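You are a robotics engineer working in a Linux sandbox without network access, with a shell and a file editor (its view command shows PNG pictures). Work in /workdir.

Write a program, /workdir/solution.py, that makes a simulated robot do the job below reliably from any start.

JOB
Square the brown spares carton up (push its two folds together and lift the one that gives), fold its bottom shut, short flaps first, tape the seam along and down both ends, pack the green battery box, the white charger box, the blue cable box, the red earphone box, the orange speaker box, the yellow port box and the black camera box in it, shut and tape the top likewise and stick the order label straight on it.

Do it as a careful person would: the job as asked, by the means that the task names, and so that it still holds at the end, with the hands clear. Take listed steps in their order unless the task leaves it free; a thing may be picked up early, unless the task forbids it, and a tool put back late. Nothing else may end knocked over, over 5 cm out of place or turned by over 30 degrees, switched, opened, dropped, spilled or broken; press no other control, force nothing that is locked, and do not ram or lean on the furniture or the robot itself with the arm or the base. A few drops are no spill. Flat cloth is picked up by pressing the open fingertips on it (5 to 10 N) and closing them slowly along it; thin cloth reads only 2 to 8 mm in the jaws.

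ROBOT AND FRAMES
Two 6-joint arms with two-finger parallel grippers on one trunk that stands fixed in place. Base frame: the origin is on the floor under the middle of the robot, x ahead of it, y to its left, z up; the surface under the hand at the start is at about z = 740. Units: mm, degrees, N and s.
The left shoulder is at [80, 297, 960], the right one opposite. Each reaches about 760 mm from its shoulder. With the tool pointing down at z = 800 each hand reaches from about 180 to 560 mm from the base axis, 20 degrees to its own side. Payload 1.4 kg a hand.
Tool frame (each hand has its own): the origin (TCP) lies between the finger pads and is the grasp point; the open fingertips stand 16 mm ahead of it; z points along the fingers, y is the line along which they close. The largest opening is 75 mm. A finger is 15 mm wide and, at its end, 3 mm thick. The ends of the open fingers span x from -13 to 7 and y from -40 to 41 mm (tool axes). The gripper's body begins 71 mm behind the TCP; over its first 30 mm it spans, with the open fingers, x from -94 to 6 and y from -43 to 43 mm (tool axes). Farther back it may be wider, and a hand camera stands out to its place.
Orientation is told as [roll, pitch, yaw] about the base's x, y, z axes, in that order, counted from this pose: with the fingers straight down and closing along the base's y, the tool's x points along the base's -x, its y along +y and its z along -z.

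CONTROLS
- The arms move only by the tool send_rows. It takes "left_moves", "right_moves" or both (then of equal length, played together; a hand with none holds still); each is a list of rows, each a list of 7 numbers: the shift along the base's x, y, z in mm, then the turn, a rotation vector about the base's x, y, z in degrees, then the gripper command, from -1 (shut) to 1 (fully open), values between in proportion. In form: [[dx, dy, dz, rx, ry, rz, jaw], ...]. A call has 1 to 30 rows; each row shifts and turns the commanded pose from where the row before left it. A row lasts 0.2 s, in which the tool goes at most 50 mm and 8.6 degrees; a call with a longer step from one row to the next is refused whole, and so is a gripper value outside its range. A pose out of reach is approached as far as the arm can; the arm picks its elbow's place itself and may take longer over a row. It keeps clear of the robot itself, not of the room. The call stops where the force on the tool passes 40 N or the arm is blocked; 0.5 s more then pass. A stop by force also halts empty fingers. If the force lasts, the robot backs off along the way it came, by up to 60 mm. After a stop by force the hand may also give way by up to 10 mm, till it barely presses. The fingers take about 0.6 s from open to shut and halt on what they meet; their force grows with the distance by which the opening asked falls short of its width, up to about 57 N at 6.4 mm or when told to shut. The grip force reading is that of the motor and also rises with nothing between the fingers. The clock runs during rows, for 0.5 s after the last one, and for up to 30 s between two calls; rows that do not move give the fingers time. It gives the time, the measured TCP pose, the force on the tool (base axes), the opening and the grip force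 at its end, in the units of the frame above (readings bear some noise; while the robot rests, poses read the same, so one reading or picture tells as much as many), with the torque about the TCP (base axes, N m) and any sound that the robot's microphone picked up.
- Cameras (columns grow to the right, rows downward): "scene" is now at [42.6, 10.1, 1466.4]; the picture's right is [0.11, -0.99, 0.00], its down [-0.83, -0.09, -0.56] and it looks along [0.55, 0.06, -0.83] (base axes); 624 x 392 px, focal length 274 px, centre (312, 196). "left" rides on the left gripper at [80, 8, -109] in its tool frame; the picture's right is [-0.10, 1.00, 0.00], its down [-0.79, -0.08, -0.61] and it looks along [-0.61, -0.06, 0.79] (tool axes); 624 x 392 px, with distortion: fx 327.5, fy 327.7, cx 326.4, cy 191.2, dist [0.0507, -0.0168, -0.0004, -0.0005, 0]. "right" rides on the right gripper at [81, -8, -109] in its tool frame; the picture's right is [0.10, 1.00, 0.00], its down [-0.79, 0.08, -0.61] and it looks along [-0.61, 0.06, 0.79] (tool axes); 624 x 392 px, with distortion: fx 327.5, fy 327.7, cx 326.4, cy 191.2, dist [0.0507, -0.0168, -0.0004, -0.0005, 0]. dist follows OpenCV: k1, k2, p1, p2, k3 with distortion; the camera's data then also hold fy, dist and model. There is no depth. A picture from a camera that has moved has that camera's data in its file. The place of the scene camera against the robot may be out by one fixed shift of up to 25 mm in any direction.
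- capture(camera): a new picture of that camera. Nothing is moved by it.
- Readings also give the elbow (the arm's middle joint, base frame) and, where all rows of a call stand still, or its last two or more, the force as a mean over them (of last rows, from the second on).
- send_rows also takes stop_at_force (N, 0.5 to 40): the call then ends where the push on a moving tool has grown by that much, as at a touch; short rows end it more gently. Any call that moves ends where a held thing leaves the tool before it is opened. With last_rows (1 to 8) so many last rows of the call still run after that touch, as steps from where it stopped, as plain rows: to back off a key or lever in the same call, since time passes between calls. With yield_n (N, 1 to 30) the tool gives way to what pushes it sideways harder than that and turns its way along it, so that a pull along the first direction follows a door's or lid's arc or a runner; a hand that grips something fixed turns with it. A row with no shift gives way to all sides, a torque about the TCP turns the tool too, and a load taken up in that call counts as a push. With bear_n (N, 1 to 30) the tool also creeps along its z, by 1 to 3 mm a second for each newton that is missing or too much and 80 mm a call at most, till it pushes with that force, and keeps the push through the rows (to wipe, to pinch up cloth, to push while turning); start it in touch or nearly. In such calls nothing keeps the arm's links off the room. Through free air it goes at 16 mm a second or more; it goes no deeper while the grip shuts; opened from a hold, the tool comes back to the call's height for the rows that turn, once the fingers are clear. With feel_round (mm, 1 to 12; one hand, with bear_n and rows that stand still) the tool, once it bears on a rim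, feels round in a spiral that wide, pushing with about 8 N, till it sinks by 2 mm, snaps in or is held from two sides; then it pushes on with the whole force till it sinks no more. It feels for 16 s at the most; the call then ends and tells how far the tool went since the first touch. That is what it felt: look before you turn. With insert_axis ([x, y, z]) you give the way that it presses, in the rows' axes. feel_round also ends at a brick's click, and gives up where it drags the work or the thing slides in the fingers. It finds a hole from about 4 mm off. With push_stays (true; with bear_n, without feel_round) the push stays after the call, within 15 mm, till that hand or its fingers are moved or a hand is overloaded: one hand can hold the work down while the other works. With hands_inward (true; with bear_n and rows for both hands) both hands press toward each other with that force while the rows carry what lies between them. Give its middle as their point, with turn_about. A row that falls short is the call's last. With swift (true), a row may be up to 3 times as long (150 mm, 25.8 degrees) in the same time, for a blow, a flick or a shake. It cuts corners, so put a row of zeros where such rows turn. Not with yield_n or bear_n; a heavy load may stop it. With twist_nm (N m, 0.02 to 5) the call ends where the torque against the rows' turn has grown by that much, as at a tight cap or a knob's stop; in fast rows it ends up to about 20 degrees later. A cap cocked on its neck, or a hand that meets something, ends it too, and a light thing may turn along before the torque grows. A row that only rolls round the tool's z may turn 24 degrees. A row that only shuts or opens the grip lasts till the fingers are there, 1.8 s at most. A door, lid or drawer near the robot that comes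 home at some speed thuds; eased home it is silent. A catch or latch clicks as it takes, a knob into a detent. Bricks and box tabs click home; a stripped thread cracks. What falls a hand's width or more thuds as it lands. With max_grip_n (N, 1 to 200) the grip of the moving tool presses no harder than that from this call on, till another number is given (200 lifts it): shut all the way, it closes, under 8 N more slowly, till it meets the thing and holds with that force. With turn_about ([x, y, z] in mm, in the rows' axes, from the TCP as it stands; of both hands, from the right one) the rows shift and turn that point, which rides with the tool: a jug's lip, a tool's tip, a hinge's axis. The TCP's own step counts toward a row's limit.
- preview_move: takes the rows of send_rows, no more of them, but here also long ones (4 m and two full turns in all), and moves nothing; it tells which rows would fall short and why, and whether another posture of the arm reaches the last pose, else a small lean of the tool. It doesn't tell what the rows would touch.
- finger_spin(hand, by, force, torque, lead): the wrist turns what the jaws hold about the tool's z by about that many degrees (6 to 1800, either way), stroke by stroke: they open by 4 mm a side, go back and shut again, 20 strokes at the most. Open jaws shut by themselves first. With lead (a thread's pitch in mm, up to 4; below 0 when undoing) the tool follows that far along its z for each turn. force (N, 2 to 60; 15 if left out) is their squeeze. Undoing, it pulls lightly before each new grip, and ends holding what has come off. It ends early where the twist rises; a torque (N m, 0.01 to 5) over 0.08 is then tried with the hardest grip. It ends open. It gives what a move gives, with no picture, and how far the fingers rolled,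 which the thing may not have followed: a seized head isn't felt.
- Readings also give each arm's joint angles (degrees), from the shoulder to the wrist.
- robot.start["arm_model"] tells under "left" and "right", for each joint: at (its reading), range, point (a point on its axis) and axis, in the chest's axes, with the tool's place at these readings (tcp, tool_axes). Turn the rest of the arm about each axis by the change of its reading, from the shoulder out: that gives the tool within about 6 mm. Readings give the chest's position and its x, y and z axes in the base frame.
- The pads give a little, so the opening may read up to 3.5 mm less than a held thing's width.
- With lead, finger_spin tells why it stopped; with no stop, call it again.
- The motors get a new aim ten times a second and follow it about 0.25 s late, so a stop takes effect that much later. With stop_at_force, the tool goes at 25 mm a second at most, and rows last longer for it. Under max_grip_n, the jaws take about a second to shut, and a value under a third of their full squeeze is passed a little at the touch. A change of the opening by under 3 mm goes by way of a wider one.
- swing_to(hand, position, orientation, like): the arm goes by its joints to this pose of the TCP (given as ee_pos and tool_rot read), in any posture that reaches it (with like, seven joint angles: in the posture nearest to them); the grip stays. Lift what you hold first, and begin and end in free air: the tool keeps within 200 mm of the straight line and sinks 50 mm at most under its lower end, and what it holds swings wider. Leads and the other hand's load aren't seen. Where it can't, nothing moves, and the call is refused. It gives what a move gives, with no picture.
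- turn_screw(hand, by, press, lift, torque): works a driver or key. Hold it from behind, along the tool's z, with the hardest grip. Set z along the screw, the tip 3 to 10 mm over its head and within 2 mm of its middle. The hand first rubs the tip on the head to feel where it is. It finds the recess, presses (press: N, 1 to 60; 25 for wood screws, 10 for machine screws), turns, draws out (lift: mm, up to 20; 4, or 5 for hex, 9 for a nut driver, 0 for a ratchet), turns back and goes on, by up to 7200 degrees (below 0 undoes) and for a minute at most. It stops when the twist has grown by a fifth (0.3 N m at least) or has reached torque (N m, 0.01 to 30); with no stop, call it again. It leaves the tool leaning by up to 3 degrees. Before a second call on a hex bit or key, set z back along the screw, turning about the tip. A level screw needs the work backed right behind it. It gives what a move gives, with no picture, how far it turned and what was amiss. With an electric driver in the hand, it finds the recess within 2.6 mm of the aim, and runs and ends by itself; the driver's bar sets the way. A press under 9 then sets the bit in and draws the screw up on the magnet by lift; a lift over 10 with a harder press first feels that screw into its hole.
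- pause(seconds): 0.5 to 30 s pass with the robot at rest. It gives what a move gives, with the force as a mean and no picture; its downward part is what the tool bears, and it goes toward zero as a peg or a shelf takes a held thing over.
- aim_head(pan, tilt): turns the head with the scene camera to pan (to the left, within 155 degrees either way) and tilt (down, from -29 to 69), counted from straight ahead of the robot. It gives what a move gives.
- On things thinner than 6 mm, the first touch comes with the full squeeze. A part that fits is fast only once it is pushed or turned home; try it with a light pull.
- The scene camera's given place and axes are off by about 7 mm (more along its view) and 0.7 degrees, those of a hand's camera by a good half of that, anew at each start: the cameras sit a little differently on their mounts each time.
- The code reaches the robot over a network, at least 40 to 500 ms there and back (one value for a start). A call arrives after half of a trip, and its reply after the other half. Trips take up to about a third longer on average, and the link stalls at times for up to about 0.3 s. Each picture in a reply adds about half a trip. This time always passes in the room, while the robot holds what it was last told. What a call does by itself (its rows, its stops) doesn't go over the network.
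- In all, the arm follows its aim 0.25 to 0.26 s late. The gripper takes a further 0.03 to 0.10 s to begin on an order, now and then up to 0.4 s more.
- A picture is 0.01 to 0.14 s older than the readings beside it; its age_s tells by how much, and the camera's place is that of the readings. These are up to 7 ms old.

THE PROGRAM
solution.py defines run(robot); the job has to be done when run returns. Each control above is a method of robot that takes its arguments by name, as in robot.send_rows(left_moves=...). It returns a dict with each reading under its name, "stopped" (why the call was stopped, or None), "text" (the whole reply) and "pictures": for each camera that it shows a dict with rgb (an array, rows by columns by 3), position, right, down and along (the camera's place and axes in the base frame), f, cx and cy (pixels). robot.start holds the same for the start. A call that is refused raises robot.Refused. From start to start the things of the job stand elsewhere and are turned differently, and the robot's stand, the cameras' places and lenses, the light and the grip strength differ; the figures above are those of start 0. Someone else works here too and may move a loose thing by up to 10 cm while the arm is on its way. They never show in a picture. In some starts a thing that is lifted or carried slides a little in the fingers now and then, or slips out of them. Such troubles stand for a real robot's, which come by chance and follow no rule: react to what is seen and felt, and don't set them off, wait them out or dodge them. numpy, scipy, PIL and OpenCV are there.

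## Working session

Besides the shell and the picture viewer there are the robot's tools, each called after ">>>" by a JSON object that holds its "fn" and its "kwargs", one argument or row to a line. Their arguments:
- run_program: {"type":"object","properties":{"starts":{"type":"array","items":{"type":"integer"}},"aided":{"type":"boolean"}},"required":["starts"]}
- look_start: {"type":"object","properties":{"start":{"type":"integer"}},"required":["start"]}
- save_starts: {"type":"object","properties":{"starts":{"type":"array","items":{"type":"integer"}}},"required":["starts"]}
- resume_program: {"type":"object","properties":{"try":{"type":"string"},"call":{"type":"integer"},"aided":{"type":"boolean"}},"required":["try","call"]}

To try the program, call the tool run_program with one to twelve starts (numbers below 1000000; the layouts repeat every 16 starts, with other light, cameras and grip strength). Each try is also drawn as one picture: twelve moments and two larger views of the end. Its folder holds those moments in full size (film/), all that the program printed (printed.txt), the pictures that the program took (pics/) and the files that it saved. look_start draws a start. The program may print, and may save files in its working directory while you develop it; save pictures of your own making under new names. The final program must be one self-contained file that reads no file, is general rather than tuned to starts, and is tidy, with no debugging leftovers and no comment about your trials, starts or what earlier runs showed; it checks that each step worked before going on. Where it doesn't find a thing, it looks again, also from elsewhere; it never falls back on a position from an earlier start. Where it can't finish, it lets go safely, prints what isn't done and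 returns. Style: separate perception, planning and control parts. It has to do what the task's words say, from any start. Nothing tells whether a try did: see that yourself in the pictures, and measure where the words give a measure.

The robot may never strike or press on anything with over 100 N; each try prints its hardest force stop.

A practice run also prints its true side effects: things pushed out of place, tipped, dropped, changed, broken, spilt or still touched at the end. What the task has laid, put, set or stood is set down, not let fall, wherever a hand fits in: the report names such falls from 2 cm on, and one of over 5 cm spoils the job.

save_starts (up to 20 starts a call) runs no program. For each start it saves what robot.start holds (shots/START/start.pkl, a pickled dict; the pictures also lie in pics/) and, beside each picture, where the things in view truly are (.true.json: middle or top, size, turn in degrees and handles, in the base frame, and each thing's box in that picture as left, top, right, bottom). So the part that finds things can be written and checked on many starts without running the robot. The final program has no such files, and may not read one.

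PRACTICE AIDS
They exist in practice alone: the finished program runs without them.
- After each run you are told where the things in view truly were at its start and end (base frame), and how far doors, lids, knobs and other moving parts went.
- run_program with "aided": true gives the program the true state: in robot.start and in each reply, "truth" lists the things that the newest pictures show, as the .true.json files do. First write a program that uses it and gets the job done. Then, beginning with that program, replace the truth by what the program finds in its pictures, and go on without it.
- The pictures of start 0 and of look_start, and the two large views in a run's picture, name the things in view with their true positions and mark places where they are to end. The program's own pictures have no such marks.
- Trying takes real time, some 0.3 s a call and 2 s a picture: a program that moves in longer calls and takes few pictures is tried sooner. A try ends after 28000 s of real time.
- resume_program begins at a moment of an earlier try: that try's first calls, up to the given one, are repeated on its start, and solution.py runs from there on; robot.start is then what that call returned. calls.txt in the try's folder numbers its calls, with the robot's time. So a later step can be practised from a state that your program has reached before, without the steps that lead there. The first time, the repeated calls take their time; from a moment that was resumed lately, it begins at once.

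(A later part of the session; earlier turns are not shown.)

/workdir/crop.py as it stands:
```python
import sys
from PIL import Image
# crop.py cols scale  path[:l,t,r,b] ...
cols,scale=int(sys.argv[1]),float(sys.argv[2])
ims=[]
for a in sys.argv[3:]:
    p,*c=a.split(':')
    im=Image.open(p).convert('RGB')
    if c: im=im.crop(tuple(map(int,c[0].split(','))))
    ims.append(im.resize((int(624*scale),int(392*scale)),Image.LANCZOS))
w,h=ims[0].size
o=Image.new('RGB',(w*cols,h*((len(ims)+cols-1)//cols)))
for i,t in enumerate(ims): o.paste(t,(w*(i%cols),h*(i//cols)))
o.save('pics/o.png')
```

View /workdir/pics/o.png

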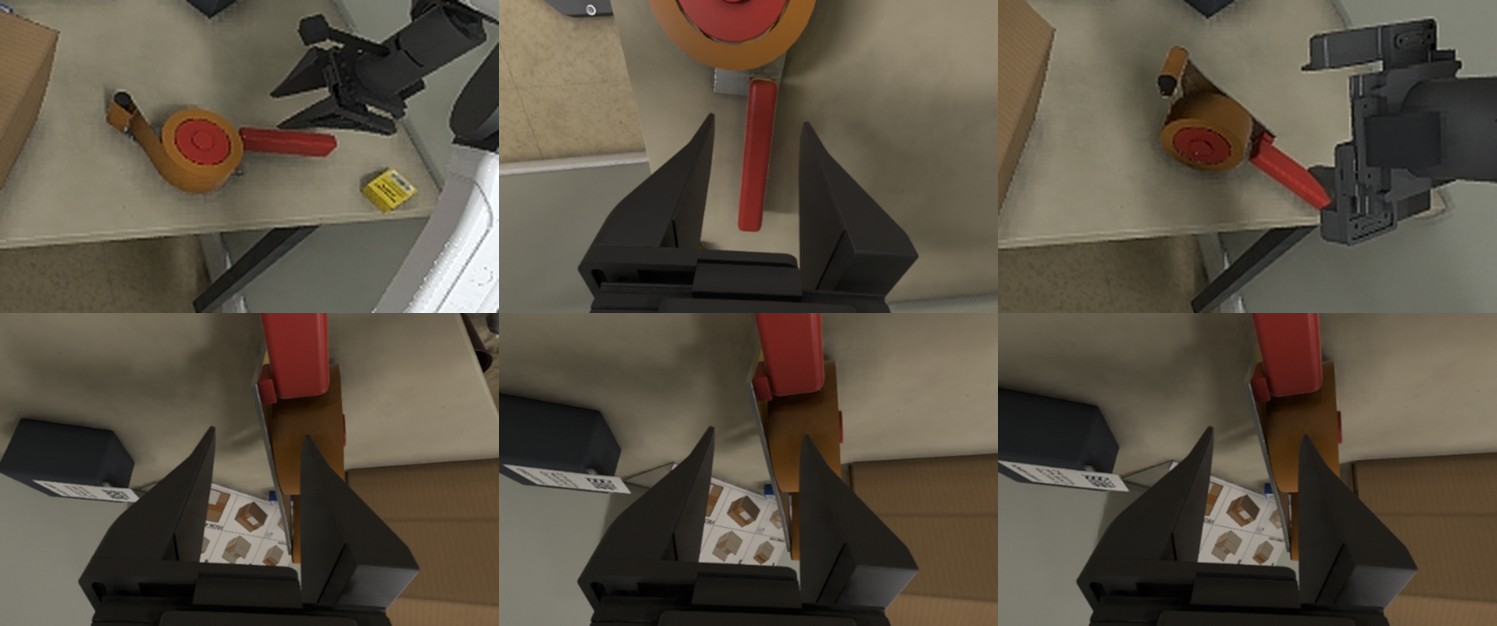

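```bash
cd /workdir; sed -n 125,200p p/h_control.py; sed -n 168,192p runs/084_start215/calls.txt | tr '\n' ';'; echo; awk '$2>335 && $2<460' runs/084_start231/calls.txt | tr '\n' ';' | sed 's/ s send_rows//g'; echo; cat mk.py; cat t.sh; grep -l "left the tool" runs/08[0-4]*/printed.txt runs/07*/printed.txt | tr '\n' ' '
```

```text
            settling = self.SETTLING if last < len(strains) else 0
            self.send({hand: rows[hand][first:last] + [[0.0] * 6 + rows[hand][last - 1][6:]] * settling for hand in rows}, options)

    def call_ends(self, strains):
        """After which rows the calls of a long move end: where no arm sags much, or the robot takes it to be blocked."""
        ends, count = [0], len(strains)
        while count - ends[-1] > self.ROWS:
            last = ends[-1] + self.ROWS - self.SETTLING
            ends.append(min(range(last, max(min(count - self.ROWS, last - 8), ends[-1] + 1) - 1, -1), key=lambda end: max(strains[end - 1], 25)))
        return ends[1:] + [count]

    def send(self, rows, options):
        reply = self.take(self.call("send_rows", **{hand + "_moves": rows[hand] for hand in rows}, **options))
        halted = [hand for hand in HANDS if reply["stopped"] or f"{hand} hand out of reach" in reply["text"]]
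        for hand in halted:
            arm = self.arms[hand]
            arm.restart((rows[hand][-1][6] + 1) * OPEN / 2 if hand in rows else arm.aim.jaw)
            self.adrift.add(hand)
            if f"({hand} hand): the held thing left" in reply["text"]:
                arm.load = Load()
        if halted:
            raise Failed(reply["stopped"] or f"the {halted[0]} hand fell short of its way")

    def move(self, speed=120.0, turn=36.0, rest=0, grip=None, **ways):
        """Lead hands through their aims on straight lines, in step with each other, and rest for some rows."""
        ways = {hand: [way] if isinstance(way, Aim) else list(way) for hand, way in ways.items()}
        tracks = {hand: [self.arms[hand].aim] for hand in ways}
        for index in range(max(map(len, ways.values()))):
            legs = {hand: (tracks[hand][-1], way[min(index, len(way) - 1)]) for hand, way in ways.items()}
            gaps = [a.pose.gap(b.pose) for a, b in legs.values()]
            count = 1 + int(max(max(far / speed, angle / turn) for far, angle in gaps) / self.ROW_TIME)
            for hand, (a, b) in legs.items():
                tracks[hand] += [a.toward(b, (k + 1) / count) for k in range(count)]
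        self.play({hand: track[1:] + track[-1:] * rest for hand, track in tracks.items()}, **({"max_grip_n": grip} if grip else {}))

    def follow(self, paths, jaws, rest=1):
        """Lead hands along paths of postures, easing in and out."""
        length = max(len(path) for path in paths.values()) - 1
        count = math.ceil(length / 2) + 2
        pace = np.minimum(np.minimum(np.arange(count) + 1.5, np.arange(count)[::-1] + 0.8), 3)
        tracks = {}
        for hand, path in paths.items():
            self.arms[hand].lag = np.zeros(6)
            places = np.cumsum(pace) / pace.sum() * (len(path) - 1)
            postures = np.column_stack([np.interp(places, np.arange(len(path)), joint) for joint in path.T])
            tracks[hand] = [Aim(self.arms[hand].kin.forward(q), jaws[hand]) for q in postures]
        self.play({hand: track + track[-1:] * rest for hand, track in tracks.items()})

    def jaws(self, hand, opening, grip=None):
        """Open or shut a hand where it is.  Returns the opening that it comes to."""
        self.move(rest=3, grip=grip, **{hand: self.arms[hand].aim.opened(opening)})
        return self.arms[hand].width

    def listen(self):
        """What has been heard since the last time."""
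        heard, self.heard = self.heard, ""
        return heard

    def pause(self, seconds):
        self.take(self.call("pause", seconds=seconds))

    def anchor(self, hand):
        """Make the robot's commanded pose the same as the one reckoned here.  The hand must be in free air."""
        arm = self.arms[hand]
        orientation = Rotation.from_matrix(arm.command.R @ TOOL_DOWN).as_euler("xyz", degrees=True)
        self.take(self.call("swing_to", hand=hand, position=arm.command.p.tolist(), orientation=orientation.tolist(),
                            like=np.insert(arm.sent, 2, 0).tolist()))
        self.adrift.discard(hand)

    def aim_head(self, pan, tilt):
        self.take(self.call("aim_head", pan=pan, tilt=tilt))

    def picture(self, camera):
        return self.call("capture", camera=camera)["pictures"][camera]


168 383.9 s capture;169 384.2 s capture;170 384.6 s capture;171 385.3 s capture;172 385.7 s capture;173 389.6 s send_rows;174 389.8 s capture;175 390.1 s capture;176 392.4 s send_rows;177 395.0 s send_rows;178 396.5 s send_rows;179 398.1 s send_rows;180 400.1 s send_rows;181 401.8 s send_rows;182 404.2 s send_rows;183 405.1 s swing_to;184 408.6 s send_rows;185 409.6 s swing_to;186 409.9 s capture;187 410.2 s capture;188 410.5 s capture;189 411.2 s capture;190 411.6 s capture;191 415.6 s send_rows;192 415.8 s capture;
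156 335.9;157 339.6;158 340.9;159 342.7;160 343.7;161 345.7;162 347.3;163 348.5;164 352.3;165 352.4 s capture;166 358.0;167 358.2 s capture;168 359.5;169 360.5;170 361.5;171 362.5;172 363.7;173 364.8;174 365.7;175 366.7;176 369.8;177 371.8;178 375.6;179 375.6 s capture;180 375.8 s capture;181 377.9;182 380.3;183 381.9;184 384.1;185 384.9;186 387.0;187 388.6;188 389.4 s swing_to;189 393.9;190 394.8 s swing_to;191 395.6 s swing_to;192 402.2;193 403.6;194 404.4 s swing_to;195 404.5 s capture;196 404.6 s capture;197 404.8 s capture;198 405.3 s capture;199 405.6 s capture;200 411.2;201 411.3 s capture;202 413.7;203 414.8;204 415.8;205 416.8;206 417.7;207 420.7;208 422.5;209 426.3;210 426.4 s capture;211 426.6 s capture;212 428.7;213 431.1;214 432.7;215 434.7;216 439.9;217 441.0;218 443.0;219 445.0;220 445.9 s swing_to;221 450.3;222 451.1 s swing_to;223 451.9 s swing_to;224 456.9;225 457.7 s swing_to;226 457.8 s capture;227 458.0 s capture;228 458.1 s capture;229 458.6 s capture;
# mk.py final | mk.py [last=N] [from=RUN:STEP] [snap=tag:cam+cam,...] [extra=file] [skip=a,b]
import sys,glob,re,pickle,os
from lib import load
A=dict(a.split('=',1) if '=' in a else (a,1) for a in sys.argv[1:])
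s=''.join(open(f).read() for f in sorted(glob.glob('/workdir/p/[a-z]_*.py')))
if 'final' in A:
    s=''.join(l for l in s.splitlines(True) if not re.search(r'(?<![\w.])trace\(',l))
else:
    first=0
    if 'from' in A:
        run,first=A['from'].split(':'); first=int(first)
        n,kw=[(n,kw) for n,fn,kw,r in load(run,False) if fn=='state' and kw['step']==first][0]
        s+='\nN0=%d\nSTATE=%r\n'%(n,pickle.dumps(kw)); print('resume at call',n)
    snap={k:v.split('+') for k,v in (e.split(':') for e in A['snap'].split(','))} if 'snap' in A else {}
    s+='\nFIRST=%d;LAST=%s;SNAP=%r;SKIP=(%s);LIMIT=%s\n'%(first,A.get('last',99),snap,A.get('skip','-1')+',',A.get('limit',3600))+open('/workdir/dev.py').read()
    if 'extra' in A: s+=open(A['extra']).read()
compile(s,'solution.py','exec'); open('/workdir/solution.py','w').write(s); os.system('date')
#!/bin/bash
# t.sh RUN START FROM TO [exclude regex]
awk -v a=$3 -v b=$4 '{n=substr($1,2)+0; if(n>=a&&n<=b)print}' runs/$(printf %03d $1)_start$2/trace.txt | grep -Ev "choose|${5:-XXX}" | sed -E 's/^(#[0-9]+) [0-9]+s/\1/; s/\(real.*//; s/F\[ */F[/g; s/  +/ /g' | cut -c1-${W:-220}
runs/081_start112/printed.txt runs/083_start207/printed.txt runs/083_start211/printed.txt runs/084_start212/printed.txt runs/084_start214/printed.txt runs/084_start215/printed.txt runs/084_start231/printed.txt runs/070_start63/printed.txt runs/070_start64/printed.txt runs/070_start66/printed.txt runs/070_start68/printed.txt runs/070_start69/printed.txt runs/072_start76/printed.txt runs/072_start80/printed.txt runs/074_start101/printed.txt runs/074_start104/printed.txt runs/074_start98/printed.txt runs/074_start99/printed.txt runs/079_start109/printed.txt runs/079_start116/printed.txt runs/079_start84/printed.txt 
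```

```bash
cd /workdir; cat dev.py | head -90; for f in $(grep -l "left the tool" runs/0[6-8]*/trace.txt); do awk -v f=$f '/ step /{st=$0} /failed.*left the tool/{split(st,a,"step "); print substr(f,6,12), $1, substr(a[2],1,30), "|", substr($0,index($0,"stopped in"),32)}' $f; done | cut -c1-110
```

```text
# ---------------------------------------------------------------- dev only
import pickle, traceback, signal, time, os
np.set_printoptions(precision=1,suppress=True,linewidth=200)
class Watchdog(BaseException): pass
class Enough(BaseException): pass
D={'t0':time.time(),'gauge':np.zeros(3),'T':{},'n':globals().get('N0',0),'job':None,'f':None,'out':None,'time':0}
def _dog():
    def bite(*a): raise Watchdog('cpu')
    try: signal.signal(signal.SIGPROF,bite); signal.setitimer(signal.ITIMER_PROF,90,5)
    except ValueError: pass
    if time.time()-D['t0']>LIMIT: raise Watchdog('real time')
def freeze(o):
    if isinstance(o,dict): return {k:freeze(v) for k,v in o.items() if k not in('robot','planner')}
    if isinstance(o,(list,tuple)): return type(o)(freeze(v) for v in o)
    if type(o).__name__ in globals() and hasattr(o,'__dict__'): return {'__c':type(o).__name__,'__d':freeze(o.__dict__)}
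    return o
def thaw(o):
    if isinstance(o,dict):
        if '__c' in o: x=object.__new__(globals()[o['__c']]); x.__dict__.update(thaw(o['__d'])); return x
        return {k:thaw(v) for k,v in o.items()}
    if isinstance(o,(list,tuple)): return type(o)(thaw(v) for v in o)
    return o
def revive(state,robot):
    job=thaw(state); job.rig.robot=robot; job.arms=job.rig.arms; job.planner=Planner(job.world,job.arms)
    for a in job.arms.values(): a.__dict__.setdefault("lag",np.zeros(6))
    return job
def _put(name,kw,r):
    if D['f']: pickle.dump((D['n'],name,kw,r),D['f']); D['f'].flush()
KNOWN=('time_s','left_','right_','chest','head pan','left joints','right joints','stops so far')
class Logged:
    def __init__(s,robot): s._r=robot; s.start=robot.start; s.Refused=robot.Refused; s._log('start',{},robot.start)
    def _log(s,name,kw,r):
        d=dict(r); d['pictures']={c:dict(p,rgb=cv2.imencode('.png',p['rgb'])[1]) for c,p in r.get('pictures',{}).items()}; _put(name,kw,d)
        D['time']=r.get('time_s',D['time'])
        if name not in('capture','start'):
            D['T']={}; extra=[l for l in r['text'].split('\n') if not l.startswith(KNOWN)]
            if extra: say('!!',' | '.join(extra)[:260],loud=any('heard: rip' not in e and 'heard: snap' not in e for e in extra))
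        else:
            for t in r.get('truth') or []: D['T'][t['name'].replace('brown spares ','')]=t
    def __getattr__(s,name):
        fn=getattr(s._r,name)
        def call(**kw):
            D['n']+=1; _dog(); r=fn(**kw); s._log(name,kw,r); return r
        return call
def say(*a,loud=False):
    line='#%d %ds '%(D['n'],D['time'])+' '.join(a)
    if D['out']: D['out'].write(line+'\n'); D['out'].flush()
    if loud or not D['out']: print(line)
def true_carton(T):
    P=[];N=[]
    for n,t in T.items():
        w=n.split()
        if w[0]!='carton' or n in('carton inside','carton leaflet'): continue
        if len(w)==1: N.append(('front',0)); P.append(t['centre'])
        elif w[2]=='wall': N.append((w[1],0)); P.append(t['centre'])
        else: N.append((w[1],(1 if w[2]=='top' else -1)*(50.5 if w[1] in('front','back') else 47))); P.append(t['pivot'])
    if len(P)<3: return None
    a=np.mean([180-T[n]['now'] if 'back' in n else T[n]['now'] for n in ('carton back wall','carton left wall','carton right wall') if n in T] or [90])
    e=vec(-cos(a),sin(a),0); m=vec(sin(a),cos(a),0)
    W={'front':-85*e-[0,1.75,0],'back':85*e+[0,1.75,0],'left':[120,0,0]+1.75*m,'right':[-120,0,0]-1.75*m}
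    M=np.array([W[w]+[0,0,z] for w,z in N]); P=np.array(P,float)
    R=Rotation.align_vectors(P-P.mean(0),M-M.mean(0))[0].as_matrix()
    c=Carton(Pose(P.mean(0)-R@M.mean(0),R),a)
    c.named=' '.join(''.join(w[0] for w in n.split()[1:3])+'%.0f'%t['now'] for n,t in sorted(T.items(),key=lambda e:e[0].split()[::-1]) if n.endswith('flap') and abs(t['now'])>2.5)
    return c
def _err(P,name,per,dy):
    t=[t for n,t in D['T'].items() if n.startswith(name[0]) and n.endswith(name[1])]
    return '(e%d,%d,%d/%d)'%(*np.round(P.p-D['gauge']-t[0]['centre']),round(wrap(P.yaw-t[0]['yaw']-dy,per)))+('TILT%d'%t[0]['tilt'] if t[0].get('tilt',0)>4 else '') if t else '(?)'
def fmt(o,tag=''):
    if isinstance(o,str):
        if o in HANDS and tag not in('choose','route','slide') and D['job']: a=D['job'].arms[o]; return '%s(miss%s F%s w%.1f)'%(o[0].upper(),fmt(a.miss),a.push(),a.width)
        return o
    if isinstance(o,Box): return o.name[:3]+'%d,%d'%tuple(o.pose.p[:2])+_err(o.pose,(o.name,' box'),180,90)
    if isinstance(o,Carton):
        t=true_carton(D['T']); s='%s h%d Z%s a%d f%s'%(fmt(o.pose.p),o.lid.yaw,fmt(o.pose.R[:,2]),o.corner,fmt(o.flaps[o.upper]))
        return s+(' TRUE e%s r%s a%d %s'%(fmt(o.pose.p-D['gauge']-t.pose.p),fmt(to_rotvec(o.pose.R@t.pose.R.T)),t.corner,t.named) if t else '')
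    if isinstance(o,Pose): return '%s/%d'%(fmt(o.p),o.yaw)+(_err(o,('red','gun'),360,0) if tag=='gun' else _err(o,('order','label'),180,90) if tag=='label' else '')
    if isinstance(o,Calibration):
        g,tb,_,E=o.unpack(o.x); t=true_carton(D['T'])
        if t: D['gauge']=(Carton.lying(g,2.2).pose.p-t.pose.p)*[1,1,0]
        return 'gauge%s table%s '%(fmt(D['gauge']),fmt(tb.p))+' '.join('%s%s'%(E[h].offset,fmt(E[h].shift)) for h in HANDS)
    if isinstance(o,np.ndarray): return '['+','.join('%d'%round(v) for v in o.ravel())+']'
    if isinstance(o,(list,tuple)): return '('+' '.join(fmt(v,tag) for v in o)+')'
    if isinstance(o,(float,np.floating)): return '%.2f'%o if abs(o)<2 else '%.0f'%o
    return str(o)
def trace(tag,*a):
    if tag=='step':
        job,i,name=a; D['job']=job
        if i<FIRST or i in SKIP: return True
064_start48/ #40  | stopped in row 5 (right hand): t
064_start50/ #224  | stopped in row 5 (left hand): th
064_start50/ #252  | stopped in row 8 (left hand): th
064_start51/ #258  | stopped in row 9 (left hand): th
064_start53/ #157  | stopped in row 6 (right hand): t
064_start56/ #382  | stopped in row 6 (right hand): t
064_start59/ #193  | stopped in row 7 (right hand): t
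070_start63/ #170  | stopped in row 7 (right hand): t
070_start64/ #423  | stopped in row 2 (right hand): t
070_start66/ #283  | stopped in row 5 (right hand): t
070_start68/ #324  | stopped in row 5 (left hand): th
070_start69/ #161  | stopped in row 6 (right hand): t
072_start76/ #479  | stopped in row 30 (right hand): 
072_start76/ #545  | stopped in row 3 (right hand): t
072_start80/ #40  | stopped in row 5 (right hand): t
074_start101 #479  | stopped in row 6 (right hand): t
074_start104 #373  | stopped in row 5 (left hand): th
074_start98/ #233  | stopped in row 1 (left hand): th
074_start99/ #421  | stopped in row 5 (left hand): th
079_start109 #55  | stopped in row 5 (left hand): th
079_start116 #131  | stopped in row 1 (right hand): t
079_start116 #180  | stopped in row 7 (right hand): t
079_start84/ #184  | stopped in row 1 (right hand): t
081_start112 #309  | stopped in row 12 (right hand): 
081_start112 #392  | stopped in row 5 (left hand): th
```

```bash
cd /workdir; sed -n 5,118p p/d_see.py | grep -v '^$'; echo ...; sed -n 160,278p p/d_see.py | grep -v '^$'; sed -n 90,130p dev.py; cat lib.py | head -40; cat off.py
```

```text
class Camera:
    """A picture with its lens and its place (x right, y down, z along the view)."""
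    def __init__(self, picture):
        self.rgb = picture["rgb"].astype(np.float32)
        self.K = np.array([[picture["f"], 0, picture["cx"] - 0.5], [0, picture.get("fy", picture["f"]), picture["cy"] - 0.5], [0, 0, 1]])
        self.dist = np.array(picture.get("dist", np.zeros(5)), float)
        self.pose = Pose(picture["position"], axes_along(picture["along"], picture["right"]))
        self.tint = np.zeros(3)
        self.free = np.ones(self.rgb.shape[:2], np.float32)
    @cached_property
    def raw_colour(self):
        r, g, b = np.log(cv2.GaussianBlur(self.rgb, (0, 0), 0.7) + 3).transpose(2, 0, 1)
        return np.dstack([r - g, b - g, (r + g + b) / 3])
    @property
    def colour(self):
        """Redness, blueness and brightness of each pixel, as logarithms, counted from the table's."""
        return self.raw_colour - self.tint.astype(np.float32)
    def ideal(self, points, pose=None):
        """Points as a pinhole of focal length one would show them."""
        local = (pose or self.pose).inv()(points)
        return local[..., :2] / np.maximum(local[..., 2:], 1.0)
    def project(self, points, pose=None):
        xy = self.ideal(points, pose)
        r2 = np.minimum((xy ** 2).sum(-1, keepdims=True), 2.5)
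        slant = self.dist[[3, 2]]
        xy = xy * (1 + self.dist[0] * r2 + self.dist[1] * r2 ** 2 + 2 * (xy @ slant)[..., None]) + r2 * slant
        return xy * self.K[[0, 1], [0, 1]] + self.K[:2, 2]
    def cast(self, points, height):
        """Where the lines of sight through points meet a level plane."""
        rays = points - self.pose.p
        return self.pose.p + rays * (height - self.pose.p[2]) / np.minimum(rays[..., 2:], -1.0)
    def silhouette(self, parts, rim=0):
        """A mask of what convex parts in front of the camera take up, with a rim of so many pixels."""
        mask = np.zeros_like(self.free)
        for part in parts:
            if self.pose.inv()(part)[:, 2].min() > 20:
                hull = cv2.convexHull(np.clip(self.project(part), -3000, 3000).round().astype(np.int32))
                cv2.fillConvexPoly(mask, hull, 1)
                cv2.polylines(mask, [hull], True, 1, 2 * rim + 1)
        return mask
    def without(self, parts, rim=2):
        """The same picture, with what convex parts hide left out."""
        camera = copy.copy(self)
        camera.free = self.free * (1 - self.silhouette(parts, rim))
        return camera
    def colours_at(self, points):
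        """The unbalanced colours of those of a grid of points that are in view."""
        pixels = self.project(points)
        return sample(self.raw_colour, pixels)[sample(self.free, pixels) > 0.9]
def sample(image, pixels):
    pixels = pixels.astype(np.float32)
    return cv2.remap(image, pixels[..., 0], pixels[..., 1], cv2.INTER_LINEAR)
def ramp(values, zero, one):
    return np.clip((values - zero) / (one - zero), 0, 1).astype(np.float32)
def grid(x, y, z, count=30):
    return np.dstack(np.meshgrid(np.linspace(*x, count), np.linspace(*y, count), [z]))
# Each of the following tells, from 0 to 1, how much each pixel of a picture looks like something.
CARD_COLOUR = vec(0.16, -0.18, -0.3)
HUES = {"red": 7, "blue": 122, "green": 200, "yellow": 275}
TAPE_HUE = 310
def filled(camera, image, width):
    """With gaps closed that are narrower than so many mm at the table's distance."""
    size = 2 * int(np.clip(width * camera.K[0, 0] / (camera.pose.p[2] - TABLE) / 2, 1, 50)) + 1
    return cv2.morphologyEx(image, cv2.MORPH_CLOSE, np.ones((size, size), np.uint8))
def like_card(camera):
    red, blue, _ = cv2.split(camera.colour)
    return ramp(red - blue, 0.1, 0.27) * ramp(red + 0.35 * blue, 0.0, 0.05) * ramp(blue + 0.3 * red, 0.0, -0.05)
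def like_table(camera):
    red, blue, bright = cv2.split(camera.colour)
    return ramp(np.abs(red + 0.15 * blue), 0.04, 0.015) * ramp(np.abs(blue + 0.02), 0.1, 0.06) * ramp(bright, -0.9, -0.6)
def like_white(camera):
    red, blue, bright = cv2.split(camera.colour)
    return ramp(np.abs(red), 0.12, 0.07) * ramp(blue, 0.035, 0.085) * ramp(blue, 0.34, 0.26) * ramp(bright, -0.65, -0.35)
def like_paper(camera):
    return filled(camera, like_white(camera), 30)
def like_label(camera):
    """With its print filled in, but not the rim of its feeder."""
    red, blue, bright = cv2.split(camera.colour)
    return filled(camera, ramp(np.abs(red), 0.13, 0.08) * ramp(blue - red, 0.05, 0.1) * ramp(blue, 0.34, 0.26) * ramp(bright, -0.65, -0.35), 10)
def like_hue(camera, hue):
    red, blue, _ = cv2.split(camera.colour)
    along, across = red * cos(hue) + blue * sin(hue), blue * cos(hue) - red * sin(hue)
...
    evidence = sample((2 * likeness - 1) * camera.free, pixels)
    best = (-np.inf, pose)
    for turn, parts in zip(turns, outlines):
        inside = np.zeros((2 * half + 1,) * 2, np.uint8)
        for part in parts:
            cv2.fillConvexPoly(inside, cv2.convexHull(np.int32((part / step + half) * 16)), 1, shift=4)
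        around = cv2.dilate(inside, cv2.getStructuringElement(cv2.MORPH_ELLIPSE, (2 * rim + 1,) * 2)) - inside
        template = 0.7 * inside / inside.sum() - 0.3 * around / around.sum()
        _, score, _, at = cv2.minMaxLoc(cv2.matchTemplate(evidence, template.astype(np.float32), cv2.TM_CCORR))
        if score > best[0]:
            best = (score, pose.moved((at[0] - slide) * step, (at[1] - slide) * step, turn))
    return best
class Outline:
    """Points along a model's outline in one picture, each paired with the nearest matching border there."""
    def __init__(self, camera, likeness, parts, reach):
        self.camera = camera
        corners = np.vstack(parts)
        ends, share = self.rim_points(camera, parts)
        points = corners[ends[:, 0]] + share[:, None] * (corners[ends[:, 1]] - corners[ends[:, 0]])
        pixels = camera.project(points)
        along = unit(camera.project(points + 0.01 * (corners[ends[:, 1]] - corners[ends[:, 0]])) - pixels)
        normals = along[:, ::-1] * (1, -1)
        shift, shown, found = self.borders(camera, likeness, pixels, normals, reach)
        self.shown = shown.sum()
        self.ends, self.share, self.normals = ends[found], share[found, None], normals[found]
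        self.targets = (pixels + normals * shift[:, None])[found]
    @staticmethod
    def rim_points(camera, parts):
        """Pairs of corners, and shares of the way between them, that lie on the outline of all parts together."""
        flat = camera.ideal(np.vstack(parts)) * camera.K[0, 0]
        firsts = np.cumsum([0] + [len(part) for part in parts])
        hulls = [a + cv2.convexHull(flat[a:b].astype(np.float32), returnPoints=False)[:, 0] for a, b in zip(firsts, firsts[1:])]
        edges = np.vstack([np.c_[hull, np.roll(hull, -1)] for hull in hulls])
        runs = flat[edges[:, 1]] - flat[edges[:, 0]]
        outward = unit(runs + 1e-9)[:, ::-1] * (1, -1)
        spacing = np.clip(np.ptp(flat, axis=0).max() / 50, 2, 12)
        counts = np.minimum(np.linalg.norm(runs, axis=1) // spacing, 80).astype(int)
        edge = np.repeat(np.arange(len(edges)), counts)
        share = np.concatenate([(np.arange(n) + 0.5) / max(n, 1) for n in counts])
        beside = flat[edges[edge, 0]] + share[:, None] * runs[edge] + 0.5 * outward[edge]
        beyond = beside @ outward.T - (flat[edges[:, 0]] * outward).sum(1)
        clear = (np.maximum.reduceat(beyond, np.cumsum([0] + [len(hull) for hull in hulls[:-1]]), axis=1) > 0.4).all(1)
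        return edges[edge[clear]], share[clear]
    @staticmethod
    def borders(camera, likeness, pixels, normals, reach):
        """How far out along each normal the border lies, whether that place is in view, and whether one was found."""
        if not len(pixels):
            return np.zeros(0), np.zeros(0, bool), np.zeros(0, bool)
        out = np.arange(-2 * reach - 7, 2 * reach + 8) / 2
        probes = pixels[:, None] + normals[:, None] * out[:, None]
        free = sliding_window_view(sample(camera.free, probes), 15, axis=1).min(-1) > 0.9
        drop = sliding_window_view(sample(likeness, probes), 15, axis=1) @ np.sign(7 - np.arange(15)) / 7 * free
        best = (drop - 0.15 * np.abs(out[7:-7]) / reach).argmax(1)
        rows = np.arange(len(best))
        rgb = sample(camera.rgb, probes)[rows[:, None], best[:, None] + np.arange(2, 13)]
        contrast = rgb[:, :1] - rgb[:, -1:]
        inside = np.clip(((rgb - rgb[:, -1:]) * contrast).sum(-1) / ((contrast ** 2).sum(-1) + 1e-6), 0, 1)
        return out[best + 7] + (inside.sum(1) - 5.5) / 2, free[:, 2 * reach], drop[rows, best] > 0.35
    def misses(self, corners, pose=None):
        """By how many pixels the outline of a model with these corners misses the borders."""
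        a, b = corners[self.ends[:, 0]], corners[self.ends[:, 1]]
        return ((self.camera.project(a + self.share * (b - a), pose) - self.targets) * self.normals).sum(1)
class Creases(Outline):
    """Points along lines, each paired with the nearest dark crease in the picture."""
    @staticmethod
    def rim_points(camera, parts):
        share = np.linspace(0.03, 0.97, 16)
        return np.repeat(np.arange(2 * len(parts)).reshape(-1, 2), len(share), axis=0), np.tile(share, len(parts))
    @staticmethod
    def borders(camera, likeness, pixels, normals, reach):
        out = np.arange(-4 * reach - 24, 4 * reach + 25) / 4
        probes = pixels[:, None] + normals[:, None] * out[:, None]
        along = normals[:, None, ::-1] * (1, -1)
        bright = np.mean([sample(camera.raw_colour, probes + k * along)[..., 2] for k in (-4, -2, 0, 2, 4)], axis=0)
        shown = (sample(likeness * camera.free, probes) > 0.5).mean(1) > 0.85
        dip = sliding_window_view(bright, 49, axis=1) @ -(np.cos(np.linspace(-np.pi, np.pi, 49)) + 1 / 49) / 12
        best = dip.argmax(1)
        return out[best + 24], shown, shown & (dip.max(1) > 0.025) & (best > 0) & (best < 8 * reach)
def refine(misses, x, spread, scale):
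    """Robust least squares for values x that are expected within about their spread of zero."""
    for _ in range(2):
        now = misses(x)
        slopes = np.array([(misses(x + nudge * 1e-3) - now) * 1e3 for nudge in np.diag(spread)])
        weights = 0.25 / (scale ** 2 + now ** 2)
        x = x - spread * np.linalg.solve((slopes * weights) @ slopes.T + np.eye(len(x)), slopes @ (weights * now) + x / spread)
    return x
def fit(cameras, likeness, model, spread, reaches=(8, 4, 3, 2)):
    """Fit the values x of model(x), a list of convex parts, to pictures.
    Returns x and the share of the visible outline that lies on a border of the wanted colour.
    """
    spread = np.array(spread, float)
    x = np.zeros(len(spread))
    maps = [likeness(camera) for camera in cameras]
    for reach in reaches:
        outlines = [Outline(camera, seen, model(x), reach) for camera, seen in zip(cameras, maps)]
        def misses(values):
            corners = np.vstack(model(values))
            return np.concatenate([outline.misses(corners) for outline in outlines])
        x = refine(misses, x, spread, max(reach / 4, 0.6))
    return x, (np.abs(misses(x)) < 1.5).sum() / max(sum(outline.shown for outline in outlines), 10)
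        if i<FIRST or i in SKIP: return True
        _put('state',{'step':i,'job':freeze(job),'gauge':D['gauge']},{})
        if i>LAST: raise Enough()
        say('== %d'%i,name,'(real %d cpu %d)'%(time.time()-D['t0'],time.process_time())); return False
    if tag=='stroke':
        lid=a[0]; A=D['job'].arms
        say(tag,a[1],*['%s%s F%s'%(h[0],fmt(lid.inv()(A[h].pose(A[h].aim.at))),lid.R.T@A[h].push()) for h in HANDS[::-1]]); tag=a[1]
    elif tag=='failed' and not isinstance(a[0],Failed): say('failed CRASH',traceback.format_exc(limit=-2)[-500:],loud=True)
    else: say(tag,*[fmt(o,tag) for o in a])
    if tag in SNAP and D['job']:
        for c in SNAP[tag]: D['job'].look(c)
        t=true_carton(D['T'])
        if t: say('   snap %s h%d Z%s a%d %s'%(fmt(t.pose.p+D['gauge']),t.lid.yaw,fmt(t.pose.R[:,2]*57),t.corner,t.named))
_look=Worker.look
def look(self,name):
    c=_look(self,name); _put('camera',{'name':name,'pose':freeze(c.pose),'tint':c.tint,'free':cv2.imencode('.png',np.uint8(c.free))[1]},{}); return c
Worker.look=look
def run(robot):
    D['f']=open('log.pkl','wb'); D['out']=open('trace.txt','w'); D['t0']=time.time(); _dog(); robot=Logged(robot)
    if 'STATE' in globals(): S=pickle.loads(STATE); job=revive(S['job'],robot); D['gauge']=S['gauge']
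    else: job=Job(robot)
    try: job.run()
    except Enough:
        try:
            if 'after' in globals(): after(job)
        except Exception as e: say(repr(e),loud=True)
    except BaseException: say(traceback.format_exc()[-900:],loud=True)
    say('end real %d cpu %d'%(time.time()-D['t0'],time.process_time()),loud=True)
import pickle, glob, cv2, numpy as np
np.set_printoptions(precision=1,suppress=True,linewidth=200)
def rundir(k):
    k=str(k).split('_')
    return sorted(glob.glob(f'/workdir/runs/{int(k[0]):03d}_'+('start'+k[1] if len(k)>1 else '*')))[0]
def load(k,pics=True):
    out=[]
    with open(rundir(k)+'/log.pkl','rb') as f:
        while True:
            try: e=pickle.load(f)
            except Exception: break
            if pics:
                for p in e[3].get('pictures',{}).values(): p['rgb']=cv2.imdecode(p['rgb'],1)
            out.append(e)
    return out
for _f in ('kin','cam'): exec(open(f'/workdir/src/{_f}.py').read())
def ortho(cam,z=740,x=(100,1000),y=(-750,600),res=1.0,grid=100):
    X,Y=np.meshgrid(np.arange(x[1],x[0],-res),np.arange(y[1],y[0],-res),indexing='ij')
    im=cam.sample(np.stack([X,Y,np.full_like(X,z)],-1)).copy()
    if grid:
        o=im.copy()
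        for gx in range(int(np.ceil(x[0]/grid))*grid,int(x[1]),grid):
            r=int((x[1]-gx)/res); cv2.line(o,(0,r),(im.shape[1],r),(0,255,255),1); cv2.putText(im,str(gx),(2,r-2),0,0.4,(255,255,0),1)
        for gy in range(int(np.ceil(y[0]/grid))*grid,int(y[1]),grid):
            c=int((y[1]-gy)/res); cv2.line(o,(c,0),(c,im.shape[0]),(0,255,255),1); cv2.putText(im,str(gy),(c+2,12),0,0.4,(255,255,0),1)
        im=cv2.addWeighted(im,0.8,o,0.2,0)
    return im
def save(name,im): cv2.imwrite('/workdir/pics/'+name+'.png',np.ascontiguousarray(im[...,::-1]) if im.ndim==3 else im)
def tile(ims,cols):
    h=max(i.shape[0] for i in ims);w=max(i.shape[1] for i in ims);rows=(len(ims)+cols-1)//cols
    M=np.zeros((rows*h,cols*w,3),np.uint8)
    for k,i in enumerate(ims):
        if i.ndim==2:i=np.dstack([i]*3)
        M[k//cols*h:k//cols*h+i.shape[0],k%cols*w:k%cols*w+i.shape[1]]=i
    return M
def shot(i): return pickle.load(open(f'/workdir/shots/{i}/start.pkl','rb'))
def shot_truth(i):
    import json; T={}
    for c in ['scene','left','right']:
        for t in json.load(open(f'/workdir/shots/{i}/pics/000_{c}.true.json'))['things']: T[t['name'].replace('brown spares ','')]=t
# offline access to logged runs: cams(run) -> {call: Camera(.name,.truth)}, states(run) -> {step:(call,job)}
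from plib import *
import plib
FIRST=0;LAST=99;SNAP={};SKIP=();LIMIT=1e9
_s=open('/workdir/dev.py').read().replace('def trace(','def trace_dev(').replace('Worker.look=look','')
exec(_s,plib.__dict__)
from plib import *
def cams(run):
    out={}
    for n,fn,kw,r in load(run):
        if fn=='capture': last=r
        elif fn=='camera':
            c=Camera(last['pictures'][kw['name']]); c.pose=thaw(kw['pose']); c.tint=kw['tint']; c.free=cv2.imdecode(kw['free'],0).astype(np.float32); c.name=kw['name']
            c.truth={t['name'].replace('brown spares ',''):t for t in last.get('truth') or []}; out[n]=c
    return out
def states(run):
    out={}
    for n,fn,kw,r in load(run,False):
        if fn=='state': j=revive(kw['job'],None); j.gauge=kw['gauge']; j.call=n; out[kw['step']]=j
    return out
def wall(cam,lid,end,sc=3):
    Y,Z=np.meshgrid(np.arange(-95,95,1/sc)*end,np.arange(10,-115,-1/sc))
    im=sample(cam.rgb,cam.project(lid(np.dstack([np.full_like(Y,end*123.5),Y,Z])))); im=np.ascontiguousarray((255*(im/255)**.7).astype(np.uint8))
    for z in range(0,-105,-10): r=(10-z)*sc; cv2.line(im,(60*sc,r),(65*sc,r),(0,255,255),1); cv2.putText(im,str(-z),(50*sc,r+4),0,.4,(0,0,255),1)
    cv2.line(im,(95*sc,0),(95*sc,20),(0,255,255),1)
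    return im
def lidview(cam,lid,sc=2):
    X,Y=np.meshgrid(np.arange(-140,140,1/sc),np.arange(95,-95,-1/sc))
    im=sample(cam.rgb,cam.project(lid(np.dstack([X,Y,0*X])))); return np.ascontiguousarray((255*(im/255)**.7).astype(np.uint8))
```

```bash
cd /workdir; grep -n "^def \|^class \|    def " p/a_geometry.py | tr '\n' ';' | sed 's/  */ /g'; P=runs/084_start231/pics; ls $P | grep png | awk -F_ '$1>235 && $1<300' | tr '\n' ' '
```

```text
32:class Failed(Exception):;36:def vec(*values):;40:def unit(v):;45:def sin(degrees):;49:def cos(degrees):;53:def atan2(y, x):;57:def wrap(degrees, period=360.0):;61:def rot_x(a):;65:def rot_y(a):;69:def rot_z(a):;73:def from_rotvec(degrees):;77:def to_rotvec(R):;81:def from_rpy(roll, pitch, yaw):;86:def axes_along(z, x):;93:class Pose:;96: def __init__(self, p=(0, 0, 0), R=None):;100: def __matmul__(self, other):;103: def __call__(self, points):;107: def yaw(self):;110: def inv(self):;113: def shifted(self, by):;116: def moved(self, dx, dy, turn):;120: def toward(self, other, share):;124: def gap(self, other):;130:def level(x, y, z, yaw=0.0):;134:class Block:;137: def __init__(self, pose, size):;141: def corners(self):;145: def balls(self):;150:def span(frame, x, y, z):;156:def carried(pose, balls):;161:class Solids:;164: def __init__(self, blocks):;169: def clearance(self, balls):;176:def between(a, b):;242_scene.png 243_right.png 259_scene.png 260_left.png 261_right.png 262_scene.png 264_right.png 266_right.png 268_right.png 270_right.png 272_left.png 274_left.png 277_left.png 279_left.png 287_scene.png 288_left.png 289_right.png 290_scene.png 292_right.png 294_right.png 296_right.png 298_right.png 
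```

```bash
cd /workdir; sed -n 104,132p p/a_geometry.py | grep -v '^$'; sed -n 146,160p p/d_see.py; grep -n -A8 "^def settle" p/e_find.py; sed -n 160,200p p/c_things.py | grep -v '^$'; sed -n 165,215p p/g_plan.py | grep -v '^$'; P=runs/084_start231/pics; Q=runs/084_start215/pics; python3 crop.py 3 0.8 $P/262_scene.png:330,140,570,290 $P/261_right.png $P/264_right.png $P/270_right.png $Q/199_right.png $P/243_right.png; cat $P/264_right.json | tr -d ' \n' | cut -c1-500
```

```text
        return np.asarray(points, float) @ self.R.T + self.p
    @property
    def yaw(self):
        return atan2(self.R[1, 0], self.R[0, 0])
    def inv(self):
        return Pose(-self.R.T @ self.p, self.R.T)
    def shifted(self, by):
        return Pose(self.p + by, self.R)
    def moved(self, dx, dy, turn):
        """Slid over the table and turned about its own origin."""
        return Pose(self.p + (dx, dy, 0), rot_z(turn) @ self.R)
    def toward(self, other, share):
        turn = to_rotvec(other.R @ self.R.T)
        return Pose(self.p + share * (other.p - self.p), from_rotvec(share * turn) @ self.R)
    def gap(self, other):
        """Distance and angle to another pose."""
        trace = np.trace(other.R @ self.R.T)
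        return np.linalg.norm(other.p - self.p), math.degrees(math.acos(min(1.0, max(-1.0, (trace - 1) / 2))))
def level(x, y, z, yaw=0.0):
    return Pose((x, y, z), rot_z(yaw))


def search(camera, likeness, model, pose, reach, turns, step):
    """Slide and turn a model until its outline best covers what looks like it.

    model(pose) gives convex parts.  Returns the score (1 at best) and the pose.
    """
    height = pose.p[2]
    outlines = [[camera.cast(part, height)[:, :2] - pose.p[:2] for part in model(pose.moved(0, 0, turn))] for turn in turns]
    rim = 4
    half = int(max(np.abs(part).max() for parts in outlines for part in parts) / step) + rim + 1
    slide = int(reach / step)
    line = np.arange(-half - slide, half + slide + 1) * step
    pixels = camera.project(pose.p + np.dstack([*np.meshgrid(line, line), np.zeros((len(line),) * 2)]))
    evidence = sample((2 * likeness - 1) * camera.free, pixels)
5:def settle(cameras, likeness, model, pose):
6-    """Refine where a thing lies on its level.  Returns the pose and how well its outline fits."""
7-    x, quality = fit(cameras, likeness, lambda x: model(pose.moved(*x)), (15, 15, 10))
8-    return pose.moved(*x), quality
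9-
10-
11-def table_tint(camera):
12-    """The table's colour: the commonest pale one in front of the robot."""
13-    colours = camera.colours_at(grid((350, 700), (-480, 350), TABLE, 80))
    def __init__(self):
        self.table = self.board = self.gun = self.feeder = self.carton = None
        self.boxes, self.packed, self.missed = {}, {}, []
    @classmethod
    def top(cls, table):
        return Block(table.shifted(-UP * cls.TABLE_SIZE[2] / 2), cls.TABLE_SIZE)
    @classmethod
    def tiles(cls, table, heights):
        """The room between two heights over the table, in small parts."""
        xs, ys = (np.linspace(-size / 2, size / 2, 7) for size in cls.TABLE_SIZE[:2])
        return [span(table, x, y, heights).corners for x in zip(xs, xs[1:]) for y in zip(ys, ys[1:])]
    def on_table(self, points):
        """How far points keep from the table's edge."""
        return (self.TABLE_SIZE[:2] / 2 - np.abs(self.table.inv()(points)[..., :2])).min()
    @staticmethod
    def leaflet(board, high=300, deep=4):
        return span(board @ Pose(R=rot_y(36)), (0, deep), (-210, 210), (0, high))
    def room(self):
        """All that stands fast, but for the table: the robot's plate, post, head and shoulders, the walls and the cupboard."""
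        blocks = [self.PLATE, POST, self.HEAD]
        blocks += [span(Pose(Kinematics(hand).base), (-50, 48), (-50, 50), (-85, 55)) for hand in HANDS]
        if self.table is not None:
            blocks += [span(self.table, (-900, 900), (-900, -497), (-700, 1500)), span(self.table, (-150, 900), (520, 1500), (-700, 70)),
                       span(self.table, (-150, 900), (720, 1500), (0, 220)), self.leaflet(self.board)]
        return blocks
    def obstacles(self, *but):
        """Everything that a hand has to keep clear of, but for the things named."""
        groups = {name: [box] for name, box in self.boxes.items()}
        groups["table"] = [span(Pose(), (0, 1200), (-900, 900), (0, TABLE))] if self.table is None else [self.top(self.table)]
        groups["gun"] = [] if self.gun is None else Gun.blocks(self.gun)
        groups["feeder"] = [] if self.feeder is None else [Label.feeder(self.feeder)]
        groups["carton"] = [] if self.carton is None else self.carton.panels()
        return self.room() + [block for name, blocks in groups.items() if name not in but for block in blocks]
    def nearer(point):
        return "left" if point[1] > 0 else "right"
    def heading(self, hand, point):
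        return atan2(*(point - self.arms[hand].kin.base)[1::-1])
    # ---- the carton
    def work_place(self):
        """The level frame on the table where the carton is worked on, with x along the seam as it is taped."""
        table = self.world.table.p
        x, y = max(420, table[0] - World.TABLE_SIZE[0] / 2 + 140), np.clip(table[1] + 55, -20, 20)
        heading = np.interp(x, (420, 490), (-27, -36))
        nudges = sorted(itertools.product((0, 10, -10, 20), (0, -15, 15, -30), range(-16, 9, 4)), key=lambda nudge: np.abs(nudge) @ (1, 1, 3))
        places = (level(x + dx, y + dy, TABLE, heading + turn) for dx, dy, turn in nudges)
        return best_of(places, lambda place: min(map(self.taping_ease, self.lids(place))))[0]
    def open_carton(self):
        """The carton as it is to stand for packing: near the table's edge, where the hands reach down into it."""
        x = max(370, self.world.table.p[0] - World.TABLE_SIZE[0] / 2 + 95)
        return Carton(level(x, -20, TABLE + Carton.LID, 90), flaps=(0, 0, 0, 0, 90, 90, 90, 90))
    @staticmethod
    def lids(work):
        """The carton's upper end at the place of work: upright, and standing on its top flaps."""
        return [work.shifted(UP * (2 * Carton.LID + flaps)) for flaps in (0, Carton.FLAP)]
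    def squaring(self, ground, ignored=()):
        """The frame between the places where the folds are pushed, that frame once the walls stand and both hands' moves; and their rating."""
        ease = self.judge(ignored=["carton", *ignored])
        shift = np.clip(ground.p[1] + 20, 0, 70)
        def rated(along):
            first = ground @ Pose((along, 0, 0))
            last = first @ Pose((0, -shift, 0))
            left = best_of((-10, -25, -35, -45), lambda pitch: ease("left", [
                bracing(pitch, first, 2, 0, 8, 50), bracing(pitch, first, 2, 0, 5), bracing(pitch, first, 2, 0, -25),
                bracing(pitch, last, 95, 0, 0, 20), bracing(pitch, last, 95, 0, 130, 150)]))
            right = best_of(itertools.product((-20, -32), (24, 18)), lambda choice: ease("right", [
                caging(*choice, first, 2, 0, 0, 12, 60), caging(*choice, first, 2, 0, 0, 12), caging(*choice, first, 60),
                caging(*choice, last, 95), caging(*choice, last, 140)]))
            return (first, last, partial(bracing, left[0]), partial(caging, *right[0])), min(left[1], right[1])
        return best_of(map(rated, (0, -12, 25)), lambda plan: plan[1], 6.0)[0]
    def flat_place(self):
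        """Where the flat carton has to lie to leave the right hand room beside the gun."""
        places = (self.world.carton.ground @ Pose((0, aside, 0)) for aside in (0, 20, 35, 50, 65))
        return best_of(places, lambda ground: self.squaring(ground, Box.SIZES)[1], 6.0)[0]
    def carton_slide(self, ground):
        """The left hand's move that draws the flat carton to a place, and the points on it where that begins and ends."""
{"position":[259.2,-400.6,1061.9],"right":[0.4014,0.9158,0.0098],"down":[0.5611,-0.2543,0.7877],"along":[0.7239,-0.3107,-0.616],"f":327.5,"cx":326.4,"cy":191.2,"fy":327.7,"dist":[0.0507,-0.0168,-0.0004,-0.0005,0],"model":"radial","age_s":0.021}
```

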